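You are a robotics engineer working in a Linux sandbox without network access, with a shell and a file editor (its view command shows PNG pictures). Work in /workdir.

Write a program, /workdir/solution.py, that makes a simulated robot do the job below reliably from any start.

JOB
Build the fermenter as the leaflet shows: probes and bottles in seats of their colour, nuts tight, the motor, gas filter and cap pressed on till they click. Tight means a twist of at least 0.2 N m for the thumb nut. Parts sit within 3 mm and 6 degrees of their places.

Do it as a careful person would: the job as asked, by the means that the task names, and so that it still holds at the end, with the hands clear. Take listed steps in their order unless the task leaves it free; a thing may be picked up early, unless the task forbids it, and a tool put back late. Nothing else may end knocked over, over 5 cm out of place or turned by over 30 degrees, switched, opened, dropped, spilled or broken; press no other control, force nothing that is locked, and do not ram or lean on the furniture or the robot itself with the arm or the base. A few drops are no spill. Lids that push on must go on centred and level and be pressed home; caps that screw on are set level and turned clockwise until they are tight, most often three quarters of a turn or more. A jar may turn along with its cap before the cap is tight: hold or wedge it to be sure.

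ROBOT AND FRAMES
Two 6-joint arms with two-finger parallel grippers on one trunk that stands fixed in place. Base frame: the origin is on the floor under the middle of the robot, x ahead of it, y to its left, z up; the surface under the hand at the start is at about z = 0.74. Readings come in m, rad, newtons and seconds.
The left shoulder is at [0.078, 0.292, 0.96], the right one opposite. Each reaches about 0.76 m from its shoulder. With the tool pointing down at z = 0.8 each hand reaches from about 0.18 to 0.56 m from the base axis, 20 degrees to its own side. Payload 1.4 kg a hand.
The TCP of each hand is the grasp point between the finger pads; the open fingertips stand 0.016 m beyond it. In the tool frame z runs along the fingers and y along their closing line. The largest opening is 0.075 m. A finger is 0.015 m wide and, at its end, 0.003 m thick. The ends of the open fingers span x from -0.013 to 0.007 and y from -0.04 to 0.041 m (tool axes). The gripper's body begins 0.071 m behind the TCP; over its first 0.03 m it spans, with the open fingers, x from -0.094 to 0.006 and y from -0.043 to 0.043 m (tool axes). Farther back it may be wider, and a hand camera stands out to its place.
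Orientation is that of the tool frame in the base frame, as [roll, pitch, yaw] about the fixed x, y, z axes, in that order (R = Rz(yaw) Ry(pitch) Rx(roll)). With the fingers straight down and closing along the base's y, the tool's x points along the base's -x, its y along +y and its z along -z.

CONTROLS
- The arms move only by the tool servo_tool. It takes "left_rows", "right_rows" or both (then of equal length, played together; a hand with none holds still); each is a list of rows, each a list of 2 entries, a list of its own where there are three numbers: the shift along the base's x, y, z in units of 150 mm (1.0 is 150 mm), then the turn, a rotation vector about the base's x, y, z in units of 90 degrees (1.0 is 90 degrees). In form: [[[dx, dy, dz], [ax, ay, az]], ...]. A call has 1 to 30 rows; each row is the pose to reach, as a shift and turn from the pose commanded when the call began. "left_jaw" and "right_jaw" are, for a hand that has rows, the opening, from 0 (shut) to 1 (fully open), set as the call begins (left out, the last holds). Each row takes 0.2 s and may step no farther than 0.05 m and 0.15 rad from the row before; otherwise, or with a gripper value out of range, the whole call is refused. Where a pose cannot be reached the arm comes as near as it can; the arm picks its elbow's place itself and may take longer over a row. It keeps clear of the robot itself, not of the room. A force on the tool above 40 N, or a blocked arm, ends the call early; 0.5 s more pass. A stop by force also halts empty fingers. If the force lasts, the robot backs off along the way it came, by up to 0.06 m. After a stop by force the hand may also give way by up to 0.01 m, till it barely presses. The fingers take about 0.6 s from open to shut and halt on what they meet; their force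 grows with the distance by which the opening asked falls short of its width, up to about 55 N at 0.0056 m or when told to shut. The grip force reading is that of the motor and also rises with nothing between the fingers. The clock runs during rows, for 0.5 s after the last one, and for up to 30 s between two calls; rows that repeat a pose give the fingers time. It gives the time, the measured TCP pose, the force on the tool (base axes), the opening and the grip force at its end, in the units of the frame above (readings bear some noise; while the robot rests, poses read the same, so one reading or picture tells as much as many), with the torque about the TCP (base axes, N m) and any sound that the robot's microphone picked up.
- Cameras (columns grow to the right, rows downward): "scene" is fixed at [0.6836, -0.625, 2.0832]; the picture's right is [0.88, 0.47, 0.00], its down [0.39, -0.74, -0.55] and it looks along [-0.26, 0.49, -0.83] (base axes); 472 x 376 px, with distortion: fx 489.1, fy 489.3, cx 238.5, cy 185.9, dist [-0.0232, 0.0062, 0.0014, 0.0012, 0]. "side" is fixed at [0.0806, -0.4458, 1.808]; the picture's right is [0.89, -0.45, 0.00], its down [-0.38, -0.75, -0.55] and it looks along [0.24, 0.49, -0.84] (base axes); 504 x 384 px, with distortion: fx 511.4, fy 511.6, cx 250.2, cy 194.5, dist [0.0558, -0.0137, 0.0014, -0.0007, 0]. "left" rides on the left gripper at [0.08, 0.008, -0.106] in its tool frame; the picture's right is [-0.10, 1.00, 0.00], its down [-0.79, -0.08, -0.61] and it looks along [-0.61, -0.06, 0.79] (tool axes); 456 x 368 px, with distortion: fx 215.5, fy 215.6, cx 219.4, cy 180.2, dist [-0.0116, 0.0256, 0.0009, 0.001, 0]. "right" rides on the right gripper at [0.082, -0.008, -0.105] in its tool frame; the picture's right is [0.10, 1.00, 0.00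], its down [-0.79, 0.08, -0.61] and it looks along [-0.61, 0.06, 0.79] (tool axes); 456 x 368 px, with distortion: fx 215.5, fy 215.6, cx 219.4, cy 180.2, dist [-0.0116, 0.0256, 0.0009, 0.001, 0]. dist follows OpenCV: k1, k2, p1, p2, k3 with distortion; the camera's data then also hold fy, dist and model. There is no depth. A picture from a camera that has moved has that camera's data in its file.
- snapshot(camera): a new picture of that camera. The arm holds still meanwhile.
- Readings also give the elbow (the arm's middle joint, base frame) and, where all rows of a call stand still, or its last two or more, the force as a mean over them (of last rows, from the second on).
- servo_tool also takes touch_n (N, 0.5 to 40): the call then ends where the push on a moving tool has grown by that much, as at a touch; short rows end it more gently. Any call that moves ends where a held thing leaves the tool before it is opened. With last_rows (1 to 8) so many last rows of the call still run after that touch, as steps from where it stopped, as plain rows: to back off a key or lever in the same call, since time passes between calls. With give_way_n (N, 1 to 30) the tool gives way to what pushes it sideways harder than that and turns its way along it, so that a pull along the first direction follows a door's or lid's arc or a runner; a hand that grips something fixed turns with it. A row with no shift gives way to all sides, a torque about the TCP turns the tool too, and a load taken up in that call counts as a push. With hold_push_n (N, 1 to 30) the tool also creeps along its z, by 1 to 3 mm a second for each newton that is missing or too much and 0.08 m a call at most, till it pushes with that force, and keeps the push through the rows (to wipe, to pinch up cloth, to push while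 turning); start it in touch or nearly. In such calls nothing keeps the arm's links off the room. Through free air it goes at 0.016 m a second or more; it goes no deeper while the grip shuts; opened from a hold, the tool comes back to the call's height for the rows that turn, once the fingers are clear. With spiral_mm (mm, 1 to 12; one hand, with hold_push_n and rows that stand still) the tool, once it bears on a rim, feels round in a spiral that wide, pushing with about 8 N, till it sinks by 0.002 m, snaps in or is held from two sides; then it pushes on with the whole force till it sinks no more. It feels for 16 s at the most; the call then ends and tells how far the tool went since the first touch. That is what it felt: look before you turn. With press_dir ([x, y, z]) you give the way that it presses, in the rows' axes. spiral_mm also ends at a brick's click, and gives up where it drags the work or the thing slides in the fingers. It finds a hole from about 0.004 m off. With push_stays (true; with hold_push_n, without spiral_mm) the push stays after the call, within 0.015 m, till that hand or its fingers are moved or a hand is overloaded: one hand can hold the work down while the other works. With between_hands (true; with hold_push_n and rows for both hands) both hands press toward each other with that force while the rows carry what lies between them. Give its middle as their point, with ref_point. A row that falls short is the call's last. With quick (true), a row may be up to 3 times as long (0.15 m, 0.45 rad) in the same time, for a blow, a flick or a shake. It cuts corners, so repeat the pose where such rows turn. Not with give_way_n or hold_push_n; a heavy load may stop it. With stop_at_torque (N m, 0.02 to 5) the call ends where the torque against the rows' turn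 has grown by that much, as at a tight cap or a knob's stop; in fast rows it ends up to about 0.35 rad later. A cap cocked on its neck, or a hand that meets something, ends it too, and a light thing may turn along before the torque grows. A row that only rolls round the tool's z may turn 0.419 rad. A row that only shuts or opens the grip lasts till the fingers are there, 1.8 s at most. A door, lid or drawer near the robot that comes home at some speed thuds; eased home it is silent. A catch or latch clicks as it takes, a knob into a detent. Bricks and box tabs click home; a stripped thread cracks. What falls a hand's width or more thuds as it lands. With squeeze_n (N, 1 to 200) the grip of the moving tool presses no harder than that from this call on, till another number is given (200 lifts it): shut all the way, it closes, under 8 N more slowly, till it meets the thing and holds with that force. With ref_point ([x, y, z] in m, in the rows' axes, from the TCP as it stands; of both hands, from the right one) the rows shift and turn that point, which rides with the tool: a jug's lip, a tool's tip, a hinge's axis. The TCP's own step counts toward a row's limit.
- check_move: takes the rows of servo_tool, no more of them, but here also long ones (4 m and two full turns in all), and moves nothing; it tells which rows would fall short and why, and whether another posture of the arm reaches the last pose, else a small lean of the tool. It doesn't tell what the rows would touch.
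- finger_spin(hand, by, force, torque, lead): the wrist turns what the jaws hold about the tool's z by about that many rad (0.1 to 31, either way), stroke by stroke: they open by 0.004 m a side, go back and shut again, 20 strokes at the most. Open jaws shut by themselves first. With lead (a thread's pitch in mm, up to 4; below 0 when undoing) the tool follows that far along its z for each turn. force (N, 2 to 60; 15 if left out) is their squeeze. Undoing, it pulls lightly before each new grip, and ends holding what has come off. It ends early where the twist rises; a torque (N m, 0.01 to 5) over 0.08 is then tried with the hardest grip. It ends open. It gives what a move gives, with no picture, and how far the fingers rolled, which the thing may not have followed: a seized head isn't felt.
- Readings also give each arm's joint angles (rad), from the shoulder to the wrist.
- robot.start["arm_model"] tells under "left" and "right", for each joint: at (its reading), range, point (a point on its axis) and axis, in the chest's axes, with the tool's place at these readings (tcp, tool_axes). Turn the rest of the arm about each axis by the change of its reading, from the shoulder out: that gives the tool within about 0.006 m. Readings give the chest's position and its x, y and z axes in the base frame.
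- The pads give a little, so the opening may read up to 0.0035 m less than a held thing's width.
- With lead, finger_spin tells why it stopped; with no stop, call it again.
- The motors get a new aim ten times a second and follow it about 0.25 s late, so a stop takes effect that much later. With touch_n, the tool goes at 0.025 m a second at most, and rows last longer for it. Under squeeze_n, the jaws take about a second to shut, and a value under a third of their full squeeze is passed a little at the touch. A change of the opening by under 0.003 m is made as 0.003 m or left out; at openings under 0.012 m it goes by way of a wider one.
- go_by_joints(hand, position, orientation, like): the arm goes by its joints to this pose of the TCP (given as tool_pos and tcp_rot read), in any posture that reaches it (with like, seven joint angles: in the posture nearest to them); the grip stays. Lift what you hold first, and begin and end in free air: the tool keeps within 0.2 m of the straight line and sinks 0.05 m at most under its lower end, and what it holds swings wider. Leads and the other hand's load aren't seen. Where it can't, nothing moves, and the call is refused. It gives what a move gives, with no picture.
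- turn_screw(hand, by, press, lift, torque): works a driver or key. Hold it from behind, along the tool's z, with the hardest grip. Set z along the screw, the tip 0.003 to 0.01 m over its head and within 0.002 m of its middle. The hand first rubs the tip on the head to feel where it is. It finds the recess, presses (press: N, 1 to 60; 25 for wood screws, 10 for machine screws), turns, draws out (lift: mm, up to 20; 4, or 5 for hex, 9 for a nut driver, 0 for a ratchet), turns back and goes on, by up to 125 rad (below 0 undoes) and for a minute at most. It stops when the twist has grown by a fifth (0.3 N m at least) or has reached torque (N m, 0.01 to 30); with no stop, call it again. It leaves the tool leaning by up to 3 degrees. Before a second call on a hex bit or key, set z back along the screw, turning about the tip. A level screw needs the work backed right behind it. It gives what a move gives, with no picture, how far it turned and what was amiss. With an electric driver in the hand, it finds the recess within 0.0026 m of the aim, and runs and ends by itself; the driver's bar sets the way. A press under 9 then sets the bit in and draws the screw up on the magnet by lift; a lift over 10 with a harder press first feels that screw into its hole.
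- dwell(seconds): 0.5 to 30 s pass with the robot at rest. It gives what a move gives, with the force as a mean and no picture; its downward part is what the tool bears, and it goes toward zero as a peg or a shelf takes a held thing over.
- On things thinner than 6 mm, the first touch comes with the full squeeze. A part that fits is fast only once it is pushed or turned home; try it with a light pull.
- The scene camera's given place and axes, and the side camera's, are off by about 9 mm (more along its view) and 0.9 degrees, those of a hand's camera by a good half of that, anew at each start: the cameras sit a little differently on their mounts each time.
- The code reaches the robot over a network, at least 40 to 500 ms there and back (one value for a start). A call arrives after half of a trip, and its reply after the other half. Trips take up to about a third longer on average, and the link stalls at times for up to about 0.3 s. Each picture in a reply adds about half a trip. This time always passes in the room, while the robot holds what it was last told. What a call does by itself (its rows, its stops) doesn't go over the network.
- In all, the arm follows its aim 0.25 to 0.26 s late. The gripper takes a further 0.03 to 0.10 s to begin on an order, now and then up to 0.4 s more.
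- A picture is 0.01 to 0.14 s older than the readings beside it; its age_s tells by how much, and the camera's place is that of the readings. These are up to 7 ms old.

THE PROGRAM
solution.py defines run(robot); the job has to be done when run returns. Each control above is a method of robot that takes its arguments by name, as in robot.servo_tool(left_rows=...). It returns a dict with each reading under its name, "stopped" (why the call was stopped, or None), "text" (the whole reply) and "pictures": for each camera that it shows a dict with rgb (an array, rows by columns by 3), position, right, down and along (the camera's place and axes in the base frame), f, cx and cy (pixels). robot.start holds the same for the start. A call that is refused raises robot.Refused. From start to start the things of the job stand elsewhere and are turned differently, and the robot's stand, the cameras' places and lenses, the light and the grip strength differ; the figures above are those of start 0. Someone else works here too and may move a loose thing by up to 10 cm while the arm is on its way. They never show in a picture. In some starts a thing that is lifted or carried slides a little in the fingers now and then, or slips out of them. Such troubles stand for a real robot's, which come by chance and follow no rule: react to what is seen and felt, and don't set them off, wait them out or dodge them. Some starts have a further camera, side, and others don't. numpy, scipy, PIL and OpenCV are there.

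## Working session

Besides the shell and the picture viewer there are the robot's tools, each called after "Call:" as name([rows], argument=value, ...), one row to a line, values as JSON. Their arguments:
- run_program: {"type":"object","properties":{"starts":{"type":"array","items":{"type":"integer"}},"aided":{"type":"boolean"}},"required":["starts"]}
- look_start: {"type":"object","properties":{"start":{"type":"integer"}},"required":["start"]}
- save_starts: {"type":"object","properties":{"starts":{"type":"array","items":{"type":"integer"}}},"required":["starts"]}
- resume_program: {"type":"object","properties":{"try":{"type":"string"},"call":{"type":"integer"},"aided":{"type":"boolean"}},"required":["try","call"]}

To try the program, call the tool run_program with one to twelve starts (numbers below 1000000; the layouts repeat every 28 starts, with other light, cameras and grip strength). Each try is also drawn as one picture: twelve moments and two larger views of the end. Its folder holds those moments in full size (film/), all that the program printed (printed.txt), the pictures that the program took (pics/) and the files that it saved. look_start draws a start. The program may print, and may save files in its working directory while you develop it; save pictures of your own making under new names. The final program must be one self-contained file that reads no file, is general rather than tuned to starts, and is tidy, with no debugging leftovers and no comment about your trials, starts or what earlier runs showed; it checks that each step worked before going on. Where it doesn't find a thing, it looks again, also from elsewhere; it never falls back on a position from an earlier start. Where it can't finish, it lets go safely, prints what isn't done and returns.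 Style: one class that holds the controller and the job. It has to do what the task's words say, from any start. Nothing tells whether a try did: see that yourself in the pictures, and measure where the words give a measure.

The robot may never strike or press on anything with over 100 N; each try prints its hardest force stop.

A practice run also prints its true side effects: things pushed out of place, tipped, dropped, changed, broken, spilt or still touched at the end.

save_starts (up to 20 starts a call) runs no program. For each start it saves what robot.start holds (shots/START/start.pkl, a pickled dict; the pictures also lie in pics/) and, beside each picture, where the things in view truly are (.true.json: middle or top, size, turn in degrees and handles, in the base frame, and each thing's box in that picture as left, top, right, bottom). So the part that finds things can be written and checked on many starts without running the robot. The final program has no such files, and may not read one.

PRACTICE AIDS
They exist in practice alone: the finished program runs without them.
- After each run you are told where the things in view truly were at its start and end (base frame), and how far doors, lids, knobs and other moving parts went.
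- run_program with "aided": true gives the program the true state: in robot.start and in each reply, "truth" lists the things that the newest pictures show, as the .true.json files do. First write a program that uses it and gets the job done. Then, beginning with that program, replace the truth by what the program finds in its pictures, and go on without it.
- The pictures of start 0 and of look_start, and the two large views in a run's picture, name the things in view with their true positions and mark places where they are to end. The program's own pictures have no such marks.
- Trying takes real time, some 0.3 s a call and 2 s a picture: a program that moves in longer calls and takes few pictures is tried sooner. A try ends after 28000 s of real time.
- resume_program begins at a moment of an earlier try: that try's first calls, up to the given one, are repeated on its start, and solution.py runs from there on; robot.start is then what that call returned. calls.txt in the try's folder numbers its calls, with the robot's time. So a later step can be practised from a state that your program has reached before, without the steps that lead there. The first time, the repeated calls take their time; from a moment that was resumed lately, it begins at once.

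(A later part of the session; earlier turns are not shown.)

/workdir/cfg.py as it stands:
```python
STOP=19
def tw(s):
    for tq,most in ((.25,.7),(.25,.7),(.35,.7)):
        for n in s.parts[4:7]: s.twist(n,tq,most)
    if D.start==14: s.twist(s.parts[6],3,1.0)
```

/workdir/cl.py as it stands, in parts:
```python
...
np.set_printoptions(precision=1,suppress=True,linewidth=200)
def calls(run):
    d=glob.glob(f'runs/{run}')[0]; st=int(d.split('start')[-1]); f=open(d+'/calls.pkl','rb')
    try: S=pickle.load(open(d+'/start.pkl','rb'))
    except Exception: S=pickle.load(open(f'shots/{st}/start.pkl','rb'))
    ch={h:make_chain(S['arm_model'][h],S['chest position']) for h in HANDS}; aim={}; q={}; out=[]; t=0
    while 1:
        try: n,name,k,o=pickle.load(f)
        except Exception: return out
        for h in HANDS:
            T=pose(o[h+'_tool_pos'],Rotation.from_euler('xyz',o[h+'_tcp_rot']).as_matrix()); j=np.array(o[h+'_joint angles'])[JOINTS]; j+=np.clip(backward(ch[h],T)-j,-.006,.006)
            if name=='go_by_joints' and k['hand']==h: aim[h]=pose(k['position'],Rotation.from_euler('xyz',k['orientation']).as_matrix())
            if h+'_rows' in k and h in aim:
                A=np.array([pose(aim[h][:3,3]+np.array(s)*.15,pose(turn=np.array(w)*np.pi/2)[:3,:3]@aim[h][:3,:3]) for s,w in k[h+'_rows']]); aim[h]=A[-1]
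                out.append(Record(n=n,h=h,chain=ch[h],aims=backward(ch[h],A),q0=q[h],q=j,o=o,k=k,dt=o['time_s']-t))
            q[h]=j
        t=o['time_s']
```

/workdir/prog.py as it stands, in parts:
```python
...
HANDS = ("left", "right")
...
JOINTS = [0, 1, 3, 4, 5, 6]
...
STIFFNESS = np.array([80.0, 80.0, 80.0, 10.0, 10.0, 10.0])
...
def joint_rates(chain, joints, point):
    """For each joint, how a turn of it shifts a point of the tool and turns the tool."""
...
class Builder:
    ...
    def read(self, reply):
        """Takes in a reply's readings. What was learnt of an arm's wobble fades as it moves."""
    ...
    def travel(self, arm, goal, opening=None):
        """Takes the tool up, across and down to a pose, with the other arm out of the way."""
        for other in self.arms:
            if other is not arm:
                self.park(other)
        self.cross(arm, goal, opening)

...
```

View /workdir/v/b.png

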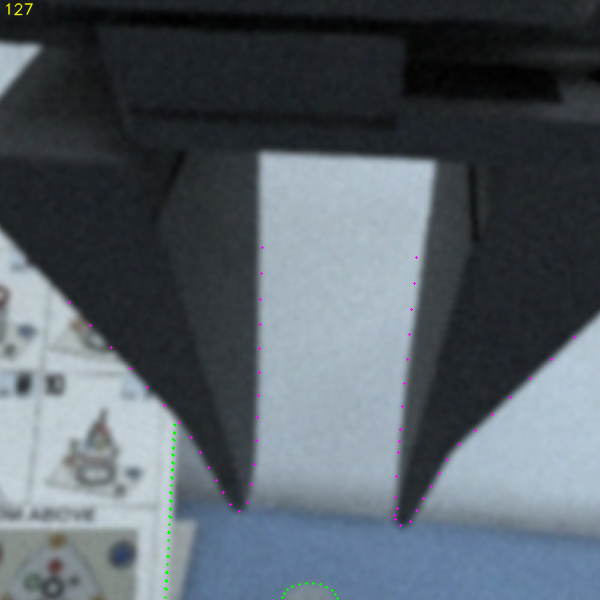

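```bash
cd /workdir && cat > t2.py <<'E'
from cl import *
for run in ['018_start10','018_start14']:
  C=calls(run)
  for h in HANDS:
    R=[]
    for c in C:
        if c.h!=h: continue
        J=joint_rates(c.chain,c.q,(0,0,0)); tau=-J@np.r_[c.o[h+'_ft_force'],c.o[h+'_moment']]
        raw=np.array(c.o[h+'_joint angles'])[JOINTS]
        R.append([c.n,c.q[2]-c.chain.at[2]+c.chain.bend,*(c.aims[-1]-raw)*1e3,*tau/STIFFNESS*1e3,*(c.q-raw)*1e3])
    R=np.array(R); print(run,h)
    for b in np.array_split(R,10):
        print(int(b[0,0]),f'bend {b[:,1].mean():.2f}','lag-tau',(b[:,2:8]-b[:,8:14]).mean(0),'sd',(b[:,2:8]-b[:,8:14]).std(0),'q-raw',b[:,14:].mean(0),b[:,14:].std(0))
    print('slope',[round(np.polyfit(R[:,2+j],R[:,8+j],1)[0],2) for j in range(6)])
E
python t2.py
```

```text
018_start10 left
4 bend 1.35 lag-tau [-0.7  1.  -0.7 -1.3  1.9  0.1] sd [ 3.1  9.7  5.5 32.9 10.1  6.8] q-raw [ 0.  -0.   0.4 -0.4  0.3  0. ] [0.8 1.  1.6 1.1 0.9 1. ]
84 bend 1.30 lag-tau [-1.6 -1.2  1.2 -5.5  0.9 -0.8] sd [ 3.1  8.7  5.5 28.9  9.1  6.6] q-raw [-0.4 -0.   0.5 -0.7 -0.3 -0.1] [0.7 1.  1.5 1.1 0.9 0.9]
143 bend 0.96 lag-tau [-0.8  0.2  0.6  2.7 -1.3 -0.1] sd [ 2.8 12.5  6.1 53.  10.4  4.5] q-raw [-0.1  0.1  0.2 -0.4 -0.  -0.4] [0.6 1.3 2.2 1.7 0.8 1. ]
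199 bend 1.06 lag-tau [-0.7  6.  -0.2 51.4 -4.8 -1.2] sd [ 3.3 23.8  7.4 86.2 20.2 14.6] q-raw [-0.1  0.   0.6 -0.6  0.  -0.3] [0.8 1.  1.5 1.3 0.9 0.9]
285 bend 1.11 lag-tau [ -4.5 -10.6  -6.5 -32.5 -11.8  -6.5] sd [ 4.2 12.5  6.5 41.5 11.1  9.2] q-raw [-0.  -0.1  0.3 -0.6 -0.  -0.1] [0.7 1.  1.4 1.2 0.9 0.8]
386 bend 1.23 lag-tau [ -2.5   0.9  -7.1   4.5  -8.6 -11.5] sd [ 5.1 14.1  5.9 58.5 12.4  6.4] q-raw [-0.3 -0.  -0.3  0.2  0.  -0. ] [0.7 0.9 1.3 1.2 0.8 0.9]
472 bend 1.28 lag-tau [ -1.4   5.4 -10.1   7.7  -4.1 -12.1] sd [ 6.   9.8  6.  39.5  9.9  7.3] q-raw [-0.   0.2  0.1 -0.4  0.2 -0.1] [0.7 1.2 1.1 1.2 0.8 1.1]
559 bend 1.12 lag-tau [ -5.2  -4.1 -11.7 -28.9 -13.9  -9.4] sd [ 5.2  8.2  4.7 33.4 10.1  6.1] q-raw [-0.3 -0.2  1.  -0.8  0.1 -0.2] [0.7 1.2 1.6 1.1 1.  1. ]
609 bend 1.15 lag-tau [ -1.4  -0.2 -15.9 -24.3  -0.3  -7.3] sd [ 5.6 11.5  7.4 42.6  9.5  6. ] q-raw [-0.2 -0.3  1.1 -1.  -0.1  0.1] [0.7 0.9 1.3 1.  0.8 0.8]
876 bend 1.16 lag-tau [ -3.3  -0.1 -14.4 -21.8  -3.3  -1.3] sd [ 3.8  9.3  8.1 40.2 12.1  9.7] q-raw [-0.3 -0.   0.6 -0.7 -0.1 -0.6] [0.9 1.1 1.9 1.4 0.9 0.7]
slope [np.float64(0.18), np.float64(0.55), np.float64(0.76), np.float64(-1.66), np.float64(0.71), np.float64(0.45)]
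018_start10 right
3 bend 1.04 lag-tau [ 0.  -0.3  0.6 -0.1 -1.5 -0.3] sd [ 4.  13.9  7.4 53.9  9.5  8.8] q-raw [-0.   0.2 -0.5 -0.   0.1  0.3] [0.9 1.  1.8 1.4 1.1 0.8]
295 bend 1.30 lag-tau [  2.6 -12.    1.2 -29.5  -0.6   0.4] sd [ 3.7 16.7  5.3 48.  10.6 18.8] q-raw [ 0.3  0.6 -0.4  0.   0.2  0.1] [0.9 0.9 1.5 1.2 0.8 0.9]
414 bend 1.13 lag-tau [-3.6 -4.1 -2.1 -9.7 -1.3  7.3] sd [ 3.5 12.2  6.9 43.   9.   6.1] q-raw [ 0.1  0.7 -0.  -0.1  0.   0.2] [0.6 0.9 1.4 1.3 0.9 1. ]
529 bend 1.13 lag-tau [-2.8 -6.3 -1.  -7.7  1.4  8.4] sd [ 3.2  9.4  5.9 30.7  9.5  7.1] q-raw [ 0.3  0.4 -0.4  0.2  0.   0.3] [0.7 0.9 1.4 1.2 0.8 0.8]
643 bend 0.98 lag-tau [-1.6 -4.8  0.4 -8.2 -2.8  4.2] sd [ 4.  12.4  5.4 40.3  8.1  7. ] q-raw [-0.   0.9 -1.2  0.4 -0.1  0.1] [0.6 1.6 1.8 1.2 1.  0.8]
690 bend 0.98 lag-tau [-0.3  1.6 -2.4 -1.7 -0.2 -0.6] sd [ 3.4  7.9  8.5 42.2  9.3  3.8] q-raw [ 0.3  0.3 -0.4  0.1 -0.2  0.3] [0.7 1.1 1.6 1.2 0.9 0.7]
738 bend 1.00 lag-tau [ 0.  -2.3 -4.8 -4.5 -2.2  1.1] sd [ 4.2  9.5  5.8 40.9 11.7  7.7] q-raw [-0.   0.1 -0.1 -0.1  0.1  0.1] [0.7 1.1 1.9 1.6 0.9 0.9]
789 bend 0.81 lag-tau [  0.1  -2.1  -7.1 -15.   -1.    1.5] sd [ 4.2  9.   6.8 39.9  8.6  6. ] q-raw [-0.   0.5 -0.8  0.5 -0.1 -0.2] [0.5 1.4 2.  1.7 0.9 0.9]
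837 bend 0.87 lag-tau [ -1.3  -3.9 -12.1 -24.   -1.2  -3.7] sd [ 3.8 10.6 12.  49.6  8.6  8.1] q-raw [ 0.3  0.5 -0.3 -0.1 -0.   0.2] [0.6 1.2 2.1 1.7 0.9 1. ]
927 bend 0.79 lag-tau [ -1.5  -5.3  -5.9 -22.1   1.8   0.7] sd [ 3.8 10.4  8.1 41.3  9.3  7. ] q-raw [ 0.1  0.3 -0.7  0.2 -0.1  0.3] [0.7 1.1 2.  1.7 1.  1.2]
slope [np.float64(0.05), np.float64(0.6), np.float64(0.75), np.float64(1.11), np.float64(0.9), np.float64(0.16)]
018_start14 left
4 bend 1.38 lag-tau [-0.3  1.2 -0.1  5.9 -0.6  0.4] sd [ 3.9  7.5  8.3 32.6 10.2  6. ] q-raw [-0.3 -0.1  0.7 -0.   0.2 -0.2] [0.7 1.  1.4 1.1 1.  1. ]
128 bend 1.59 lag-tau [ 0.2  0.4  2.2  3.3 -1.8  0.1] sd [ 2.9  6.6  4.3 30.6  9.2  4.7] q-raw [-0.4 -0.   0.8 -0.2 -0.  -0.2] [0.7 1.2 1.2 1.  0.8 0.7]
204 bend 1.43 lag-tau [ -0.4 -10.7  -1.8 -29.    1.1  -0.8] sd [ 3.7 15.   6.1 40.9 10.1 15.1] q-raw [-0.3 -0.3  0.6 -0.3 -0.  -0.2] [0.7 0.9 1.3 1.3 0.9 0.9]
278 bend 1.50 lag-tau [ -1.2 -14.7   1.1 -33.3   1.3   0.1] sd [ 4.2 12.7  5.  36.2  9.2 20.8] q-raw [-0.5 -0.4  0.8 -0.5  0.1 -0.5] [0.7 0.9 1.1 1.1 0.9 1. ]
350 bend 1.40 lag-tau [  3.2   0.9  -1.7   7.4   1.2 -10.8] sd [ 3.6  5.3  5.  23.9  8.8  6.1] q-raw [-0.6 -0.3  0.9 -0.5 -0.1 -0.4] [0.8 0.7 1.2 1.1 0.9 0.9]
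416 bend 1.18 lag-tau [ 6.  -9.1  1.5 -7.7 -1.2 -9.1] sd [ 3.3  8.8  6.9 30.1  8.8  7. ] q-raw [-0.3  0.   0.3 -0.3  0.  -0.3] [0.7 0.9 1.4 1.3 1.  0.9]
483 bend 1.51 lag-tau [  5.9  -4.4   0.6  14.    1.  -10.8] sd [ 4.   6.6  4.6 15.5  7.2  5.4] q-raw [-0.5 -0.1  1.  -0.7 -0.  -0.2] [0.8 0.7 1.  1.2 0.8 0.9]
550 bend 1.38 lag-tau [  6.6  -3.5   2.5  30.1  -0.5 -10.5] sd [ 3.7  7.3  6.3 34.4  8.4  5.7] q-raw [-0.2 -0.4  1.1 -0.4  0.  -0.2] [0.7 0.8 1.2 1.  0.9 0.8]
617 bend 1.32 lag-tau [ 9.6 -7.3 -1.4 14.7  0.1 -7.9] sd [ 3.9  6.6  6.2 26.3  9.7  5.5] q-raw [-0.4 -0.4  1.2 -0.4 -0.1 -0.3] [0.7 0.9 1.1 1.2 0.9 1. ]
684 bend 1.33 lag-tau [ 5.2 -7.5 -0.4  2.2 -3.1 -3.6] sd [ 5.7 11.4  7.5 33.7 10.2  8.4] q-raw [-0.2 -0.4  0.3 -0.   0.  -0.1] [0.7 0.8 1.  1.1 0.8 0.8]
slope [np.float64(-0.34), np.float64(0.12), np.float64(0.69), np.float64(1.52), np.float64(0.76), np.float64(0.25)]
018_start14 right
3 bend 1.33 lag-tau [-1.7 -1.7 -0.6  2.7 -1.1 -0.9] sd [ 5.1 11.6  7.9 33.8 10.6 12.9] q-raw [ 0.2  0.5 -0.7  0.3  0.1  0.2] [0.7 0.9 1.3 1.  0.9 0.9]
58 bend 1.11 lag-tau [-2.1  3.4 -5.4 14.1  3.2  0.2] sd [ 3.  13.8 12.1 52.7  7.9  5.3] q-raw [-0.1  1.1 -1.6  0.9 -0.1  0.1] [0.7 1.3 2.7 1.9 0.6 0.8]
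770 bend 0.90 lag-tau [ 0.5  2.5 -1.1 16.1 -0.2  1.8] sd [ 2.9 14.   7.7 55.4  6.6  4.9] q-raw [ 0.   0.7 -1.2  0.1  0.2  0.9] [0.6 1.4 1.7 1.5 0.7 0.8]
791 bend 0.78 lag-tau [ -1.5  -0.3  -4.9 -14.4   1.6  -2.8] sd [ 4.   9.4  6.7 46.3  6.9  9.3] q-raw [-0.1  0.6 -2.3  1.4 -0.2 -0.4] [0.6 1.1 1.7 1.3 1.1 0.7]
809 bend 1.15 lag-tau [-0.8 -2.8 -0.7  4.   5.1  0.8] sd [ 3.2  9.5  9.  46.9  6.8 12.3] q-raw [ 0.2  0.8 -1.2  1.3  0.2  0.4] [0.8 0.8 1.7 1.  1.2 1.3]
831 bend 1.06 lag-tau [ 0.5  0.8  0.5  4.1 -1.3  0.2] sd [ 3.5 10.8  5.6 35.8  8.6  3.3] q-raw [-0.3  0.5 -0.2 -0.3 -0.2 -0.1] [0.7 0.7 1.1 1.1 1.1 0.7]
849 bend 1.30 lag-tau [-2.2 -2.9  1.5 -1.6  5.4 -1.8] sd [ 3.4  4.2  5.2 23.   9.3  2.8] q-raw [-0.3 -0.2 -0.1 -0.4 -0.4  0.6] [1.  0.9 1.2 1.  1.3 1. ]
870 bend 1.42 lag-tau [-0.8 -0.5 -1.6  8.7  0.2 -0.8] sd [ 3.9 12.3  9.  42.5 10.   8.2] q-raw [-0.1  0.3 -1.2  0.7 -0.3  0.4] [0.7 0.8 1.5 1.6 0.8 1.1]
890 bend 0.88 lag-tau [ 1.5  2.9  0.5  5.8 -2.5  1.7] sd [ 3.6  8.7  8.  35.   8.5  2.6] q-raw [ 0.1  0.8 -1.7  0.7 -0.1  0.2] [0.8 0.6 1.4 1.5 0.9 0.7]
907 bend 1.24 lag-tau [ 2.7  1.   1.5 12.2 -2.8  2.7] sd [ 3.7 13.3  8.3 60.9  8.6  4.7] q-raw [-0.   0.4 -1.   0.6  0.2  0.1] [0.6 0.7 1.6 1.3 1.5 1.1]
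slope [np.float64(-0.15), np.float64(0.8), np.float64(0.74), np.float64(0.86), np.float64(0.6), np.float64(-0.08)]
```

```bash
cd /workdir && sed -i 's/def calls(run):/def calls(run,nd=9):/; s/for s,w in k\[h+._rows.\]\]/for s,w in np.round(k[h+"_rows"],nd)]/' cl.py && cat > t.py <<'E'
from cl import *
for nd in (3,4):
 for run in ['018_start10','018_start14']:
  C=calls(run,nd)
  for h in HANDS:
    R=[]
    for c in C:
        if c.h!=h: continue
        J=joint_rates(c.chain,c.q,(0,0,0)); tau=-J@np.r_[c.o[h+'_ft_force'],c.o[h+'_moment']]
        raw=np.array(c.o[h+'_joint angles'])[JOINTS]
        R.append((c.aims[-1]-raw-tau/STIFFNESS)*1e3)
    print(nd,run,h,*[b.mean(0)[[0,2,4,5]].round().astype(int) for b in np.array_split(np.array(R),8)])
E
python t.py
```

```text
3 018_start10 left [-1 -5  1  1] [-2 -9 -3  3] [ -1 -19  -3   9] [ -4 -22 -10  -1] [ -4 -21 -12 -13] [ -1 -17 -16 -16] [ -1 -20 -18 -23] [ -2 -20 -12 -17]
3 018_start10 right [ 0  1 -1  0] [ 1  3 -1  6] [ 0 -3  4 17] [ 3 -5  8 23] [  5 -11  12  23] [  1 -24  -6  30] [  4 -19  14  29] [  0 -29   6  27]
3 018_start14 left [ 0 -2 -1 -1] [ 1 -1  2  2] [0 2 1 2] [ 3  1  6 -6] [ 12  11  11 -11] [ 16  25  14 -18] [ 22  32  15 -19] [ 22  44  17 -21]
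3 018_start14 right [-3 -1 -2  1] [-2  5  0  1] [-3  0 -2  0] [-2  1  6 -2] [ 1  5  4 -5] [ 1  6  8 -4] [ 0  9  2 -2] [4 9 0 2]
4 018_start10 left [-1 -1  1  0] [-1  3  0 -1] [-1  0 -3  0] [ -3  -5 -11  -7] [ -3  -8  -8 -12] [ -1 -11  -7 -10] [  0 -15  -2  -9] [ -2 -15   0  -2]
4 018_start10 right [ 0  1 -1 -1] [ 0  0 -1  3] [-3 -4  0  8] [-2 -1 -2  6] [ 0 -4 -1  2] [ 0 -5 -1  2] [ -1 -12  -2  -2] [-2 -6  1  2]
4 018_start14 left [ 0  1 -1  0] [0 1 0 0] [ 0  1  0 -1] [ 2 -1  2 -7] [ 6  2  0 -7] [ 7  2  1 -8] [10  2  2 -5] [ 6  2 -1 -2]
4 018_start14 right [-2 -1 -1  0] [-1 -3  1  0] [-1 -6  1 -1] [-1 -2  4 -1] [ 0  0 -1  0] [-2  0  2 -1] [ 0 -2 -1  0] [ 2  0 -5  2]
```

```bash
cd /workdir && cat > t.py <<'E'
from cl import *
C=calls('018_start10')
for h in HANDS:
    R=[]
    for c in C:
        if c.h!=h: continue
        J=joint_rates(c.chain,c.q,(0,0,0)); tau=-J@np.r_[c.o[h+'_ft_force'],c.o[h+'_moment']]
        raw=np.array(c.o[h+'_joint angles'])[JOINTS]
        if R and abs(c.q-R[0][2])[:3].max()>.3:
            if len(R)>7:
                d=np.mean([r[1] for r in R],0); print(h[0],R[0][0],len(R),f'bend {R[-1][2][2]-c.chain.at[2]+c.chain.bend:.2f}',(d*1e3).round().astype(int),'lag',(np.mean([r[3] for r in R],0)*1e3).round().astype(int))
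            R=[]
        R.append((c.n,c.aims[-1]-raw-tau/STIFFNESS,c.q,c.aims[-1]-raw))
print([ (c.n,c.o) for c in C if c.n==726])
E
python t.py
```

```text
l 48 22 bend 1.37 [-1  1  1 -5  4 -1] lag [  0 -13  -9 -12 -16   4]
l 78 18 bend 1.45 [ -1   0   0 -13   0   0] lag [-1 -2  0 -6  4 -1]
l 106 12 bend 0.65 [-1 -2  5  2 -1 -1] lag [ 0  2  6 -4  0  0]
l 122 13 bend 1.59 [-2 -1 -1  0  5 -2] lag [-1 -2 -1  1 -1  1]
l 138 20 bend 1.01 [-1  3  3  0 -2 -1] lag [ -1 -12  -7  -1  -2   0]
l 161 8 bend 1.47 [-2 -3  2  1  3  1] lag [-1 -3  2 -1  0 -1]
l 171 53 bend 0.71 [-1 13 -1 68 -3  0] lag [-1 10 -9  8 -2 -3]
l 267 23 bend 1.37 [  0 -23   0 -51  -5  -5] lag [  1 -21   9  10 -14  -5]
l 345 32 bend 0.90 [ -6 -12  -8 -40 -16  -8] lag [ -2  -1   3  -4  -6 -18]
l 379 32 bend 1.32 [  0   8  -5  34  -3 -13] lag [  1   6  -9   8  -4 -17]
l 452 32 bend 0.91 [ -8  -9  -9 -40 -14 -10] lag [ -2   0   0  -2  -7 -20]
l 486 32 bend 1.32 [  1   8 -10  19  -3 -13] lag [  1   8 -11   9  -3 -17]
l 559 32 bend 0.93 [ -8  -6 -12 -37 -16  -9] lag [ -1   2  -3   0  -8 -19]
l 593 32 bend 1.32 [  2   5 -14  -1  -5 -11] lag [  4   7 -11   9   1 -16]
l 853 26 bend 0.92 [ -4  -7 -16 -45   0  -4] lag [-2 10  2  5 -4  0]
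l 984 21 bend 1.01 [ -4  -2 -16 -28  -6   4] lag [-2 19  3  2 19 -1]
r 238 23 bend 0.59 [ 1  2  0  2 -3  1] lag [-1  0 -1 -2 -1  0]
r 302 33 bend 1.21 [  3 -15   1 -36  -2   0] lag [  1 -13   7   3   1   1]
r 415 32 bend 1.06 [ -4  -6  -1 -17   0   9] lag [-2 -1  3 -3 -1 14]
r 522 32 bend 1.05 [ -2  -8  -2 -11   1  10] lag [ 0 -2  3  0  4 15]
r 629 33 bend 0.78 [ -4  -9   1 -12   0   8] lag [-1 -3  5 -4  1 14]
r 671 20 bend 0.67 [ 0  5  0  4 -3  0] lag [ 0 -5 -7 -8 -2  0]
r 693 19 bend 1.02 [ 1  3  2  4 -3  1] lag [ 0 -2 -2 -6 -1  1]
r 721 17 bend 0.69 [ -1   1 -10 -18   1  -2] lag [-1  0 -8  0 -1 -1]
r 754 10 bend 0.84 [ 2  2 -6  3 -1  1] lag [ 2  0 -7  1 -4  1]
r 781 18 bend 0.62 [ 0  0 -7 -4  0  0] lag [ 0  0 -7  3  0  0]
r 817 16 bend 0.73 [-2  1 -7 -4 -3  1] lag [-2 -1 -7  4 -2  0]
r 891 20 bend 0.38 [ -1  -4 -20 -44  -3  -8] lag [  0   1 -11  11  -2  -1]
r 914 9 bend 0.99 [-2 -4 -2 -7  3  1] lag [-1 -1  1  1  0  2]
r 925 24 bend 0.60 [ -2  -7  -8 -27   1   3] lag [-1 14  9 23 -6  0]
r 952 9 bend 0.59 [ 0  0 -3 -7  1  1] lag [ 1 -1 -2  1 -2  0]
[(726, {'stopped': None, 'time_s': 1444.3, 'left_tool_pos': [0.2249, 0.5385, 1.0371], 'left_tcp_rot': [3.138, 0.248, -2.157], 'left_ft_force': [0.9, -0.1, 0.3], 'left_moment': [0.03, 0.03, 0.03], 'left_opening': 0.0394, 'left_finger_force': 0.0, 'left_joint angles': [-0.963, 0.03, 0.0, 1.552, 1.311, 1.58, 0.019], 'left_elbow': [0.0759, 0.3231, 1.2239], 'right_tool_pos': [0.3861, 0.0856, 1.0156], 'right_tcp_rot': [3.105, 0.552, -2.173], 'right_ft_force': [-0.2, 0.1, -0.9], 'right_moment': [-0.01, 0.01, -0.01], 'right_opening': 0.0167, 'right_finger_force': 36.8, 'right_joint angles': [0.845, 0.632, 0.0, 0.897, 1.07, 1.47, -0.105], 'right_elbow': [0.1771, -0.1691, 1.1729], "right joints allow a turn about the tool's z of": [2.094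, -1.92], 'chest position': [0.0, -0.0001, 0.9601], 'chest axes': [[1.0, 0.0, 0.0], [0.0, 1.0, 0.0], [0.0, 0.0, 1.0]], 'truth': [{'name': 'culture vessel', 'centre': [0.381, 0.048, 0.807], 'size': [0.116, 0.116, 0.105], 'yaw': -113.0, 'tilt': 0, 'foot_top_z': [0.755, 0.86]}, {'name': 'baffle cage', 'centre': [0.379, 0.049, 0.804], 'size': [0.102, 0.102, 0.088], 'yaw': 123.0, 'tilt': 0, 'foot_top_z': [0.76, 0.848]}, {'name': 'sealing ring', 'centre': [0.38, 0.049, 0.856], 'size': [0.126, 0.126, 0.016], 'yaw': -138.0, 'tilt': 0, 'foot_top_z': [0.848, 0.864]}, {'name': 'fermenter head', 'centre': [0.395, 0.049, 0.879], 'size': [0.173, 0.155, 0.03], 'yaw': -90.0, 'tilt': 0, 'foot_top_z': [0.864, 0.894], 'handles': [[0.381, 0.05, 0.888]]}, {'name': 'stirrer', 'centre': [0.381, 0.05, 0.854], 'size': [0.036, 0.036, 0.144], 'yaw': 47.0, 'tilt': 0, 'foot_top_z': [0.782, 0.926]}, {'name': 'blue acidity probe', 'centre': [0.481, -0.288, 0.83], 'size': [0.018, 0.018, 0.14], 'yaw': -90.0, 'tilt': 0, 'foot_top_z': [0.76, 0.9]}, {'name': 'yellow temperature probe', 'centre': [0.481, -0.198, 0.83], 'size': [0.018, 0.018, 0.12], 'yaw': -90.0, 'tilt': 0, 'foot_top_z': [0.77, 0.89]}, {'name': 'black sampling tube', 'centre': [0.481, -0.378, 0.823], 'size': [0.018, 0.018, 0.142], 'yaw': -90.0, 'tilt': 0, 'foot_top_z': [0.752, 0.894]}, {'name': 'green gas tube', 'centre': [0.393, 0.083, 0.956], 'size': [0.018, 0.018, 0.146], 'yaw': -30.0, 'tilt': 1, 'foot_top_z': [0.883, 1.029]}, {'name': 'red condenser', 'centre': [0.481, -0.333, 0.886], 'size': [0.022, 0.022, 0.1], 'yaw': -90.0, 'tilt': 0, 'foot_top_z': [0.836, 0.936]}, {'name': 'acid bottle', 'centre': [0.341, -0.214, 0.778], 'size': [0.036, 0.036, 0.076], 'yaw': 100.0, 'tilt': 0, 'foot_top_z': [0.74, 0.816]}, {'name': 'alkali bottle', 'centre':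 [0.644, -0.437, 0.778], 'size': [0.036, 0.036, 0.076], 'yaw': 168.0, 'tilt': 0, 'foot_top_z': [0.74, 0.816]}, {'name': 'inoculum vial', 'centre': [0.247, -0.415, 0.772], 'size': [0.022, 0.022, 0.064], 'yaw': 105.0, 'tilt': 0, 'foot_top_z': [0.74, 0.804]}, {'name': 'thumb nut', 'centre': [0.354, -0.023, 0.884], 'size': [0.028, 0.028, 0.019], 'yaw': -155.0, 'tilt': 0, 'foot_top_z': [0.875, 0.894]}, {'name': 'thumb nut', 'centre': [0.459, 0.05, 0.884], 'size': [0.028, 0.028, 0.019], 'yaw': 104.0, 'tilt': 0, 'foot_top_z': [0.875, 0.894]}, {'name': 'thumb nut', 'centre': [0.354, 0.123, 0.884], 'size': [0.028, 0.028, 0.019], 'yaw': -136.0, 'tilt': 0, 'foot_top_z': [0.875, 0.894]}]})]
```

```bash
cd /workdir
python - <<'E'
import re,numpy as np
np.set_printoptions(precision=2,suppress=True)
for st in (14,10):
    L=open(f'runs/018_start{st}/log.txt').read()
    for l in L.split('\n'):
        if 'stroke' in l: print(l)
    print([ (re.search(r'turned (\[.*?\])',l)[1],re.search(r'M \[.*, (.*)\]',l)[1]) for l in L.split('\n') if 'turned' in l][2::8])
    L=L.split('==== TW')[1].split('==== STEP 7')[0].split('\n')
    o=[]
    for l in L:
        m=re.search(r'twist .* F (\[.*?\]) M (\[.*?\])',l)
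        if m: o.append(eval(m[1])+eval(m[2]))
        elif 'TRUE' in l and o: o=np.array(o); print(o.mean(0),o.std(0)[5].round(3),o[:4,5]); o=[]
E
grep -A3 'REPLY' runs/015_start3/log.txt | head -1; head -4 runs/018_start10/calls.txt; python - <<'E'
from cl import *
c=calls('015_start3')[-1]; print({k:v for k,v in c.o.items() if k.startswith('left_')})
E
```

```text
[221 p58 410s c32] stroke left 6.055279927164632 [-2.8  0.  21.8] tilt 5 hd -0 [405. 225.]
[277 p65 539s c35] stroke left 6.06085568345655 [-2.8  0.  21.8] tilt 5 hd -0 [420. 240.]
[323 p72 656s c38] stroke left 6.051715790166521 [-2.8  0.  21.8] tilt 5 hd -0 [390. 210.]
[('[-1.7  0.8 -3.8]', '0.06'), ('[ 1.5 -1.9  1.7]', '0.06'), ('[ 0.3 -1.1  0.4]', '0.07'), ('[-1.5 -1.  -1.3]', '0.06')]
[61 p22 152s c31] REPLY [('stopped', 'stopped in row 6 (left hand): the held thing left the tool; the commanded pose is now the measured one'), ('stopped in row 6 (left hand)', 'the held thing left the tool; the commanded pose is now the measured one')]
1 1.1 s go_by_joints
2 2.2 s go_by_joints
3 6.0 s servo_tool
4 9.1 s servo_tool
{'left_tool_pos': [0.434, 0.352, 1.0276], 'left_tcp_rot': [-3.141, 0.223, -2.897], 'left_ft_force': [0.2, 0.6, -0.1], 'left_moment': [0.0, -0.01, 0.01], 'left_opening': 0.0, 'left_finger_force': 0.0, 'left_joint angles': [-0.14, 0.407, 0.0, 1.124, 1.388, 1.595, 0.101], 'left_elbow': [0.1829, 0.317, 1.202]}Traceback (most recent call last):
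  File "<stdin>", line 12, in <module>
  File "<string>", line 1
    [ 0.  -1.4  0. ]
      ^^^^^^^^^^^^
SyntaxError: invalid syntax. Perhaps you forgot a comma?
```

```bash
cd /workdir && wc -l src/*.py dev.py dev2.py cfg.py fake.py
```

```text
   20 src/a_head.py
  154 src/b_math.py
   29 src/c_paints.py
  407 src/d_vision.py
  197 src/e_parts.py
  149 src/f_state.py
  157 src/g_motion.py
  130 src/h_search.py
  306 src/i_job.py
   69 dev.py
   50 dev2.py
    5 cfg.py
   73 fake.py
 1746 total
```

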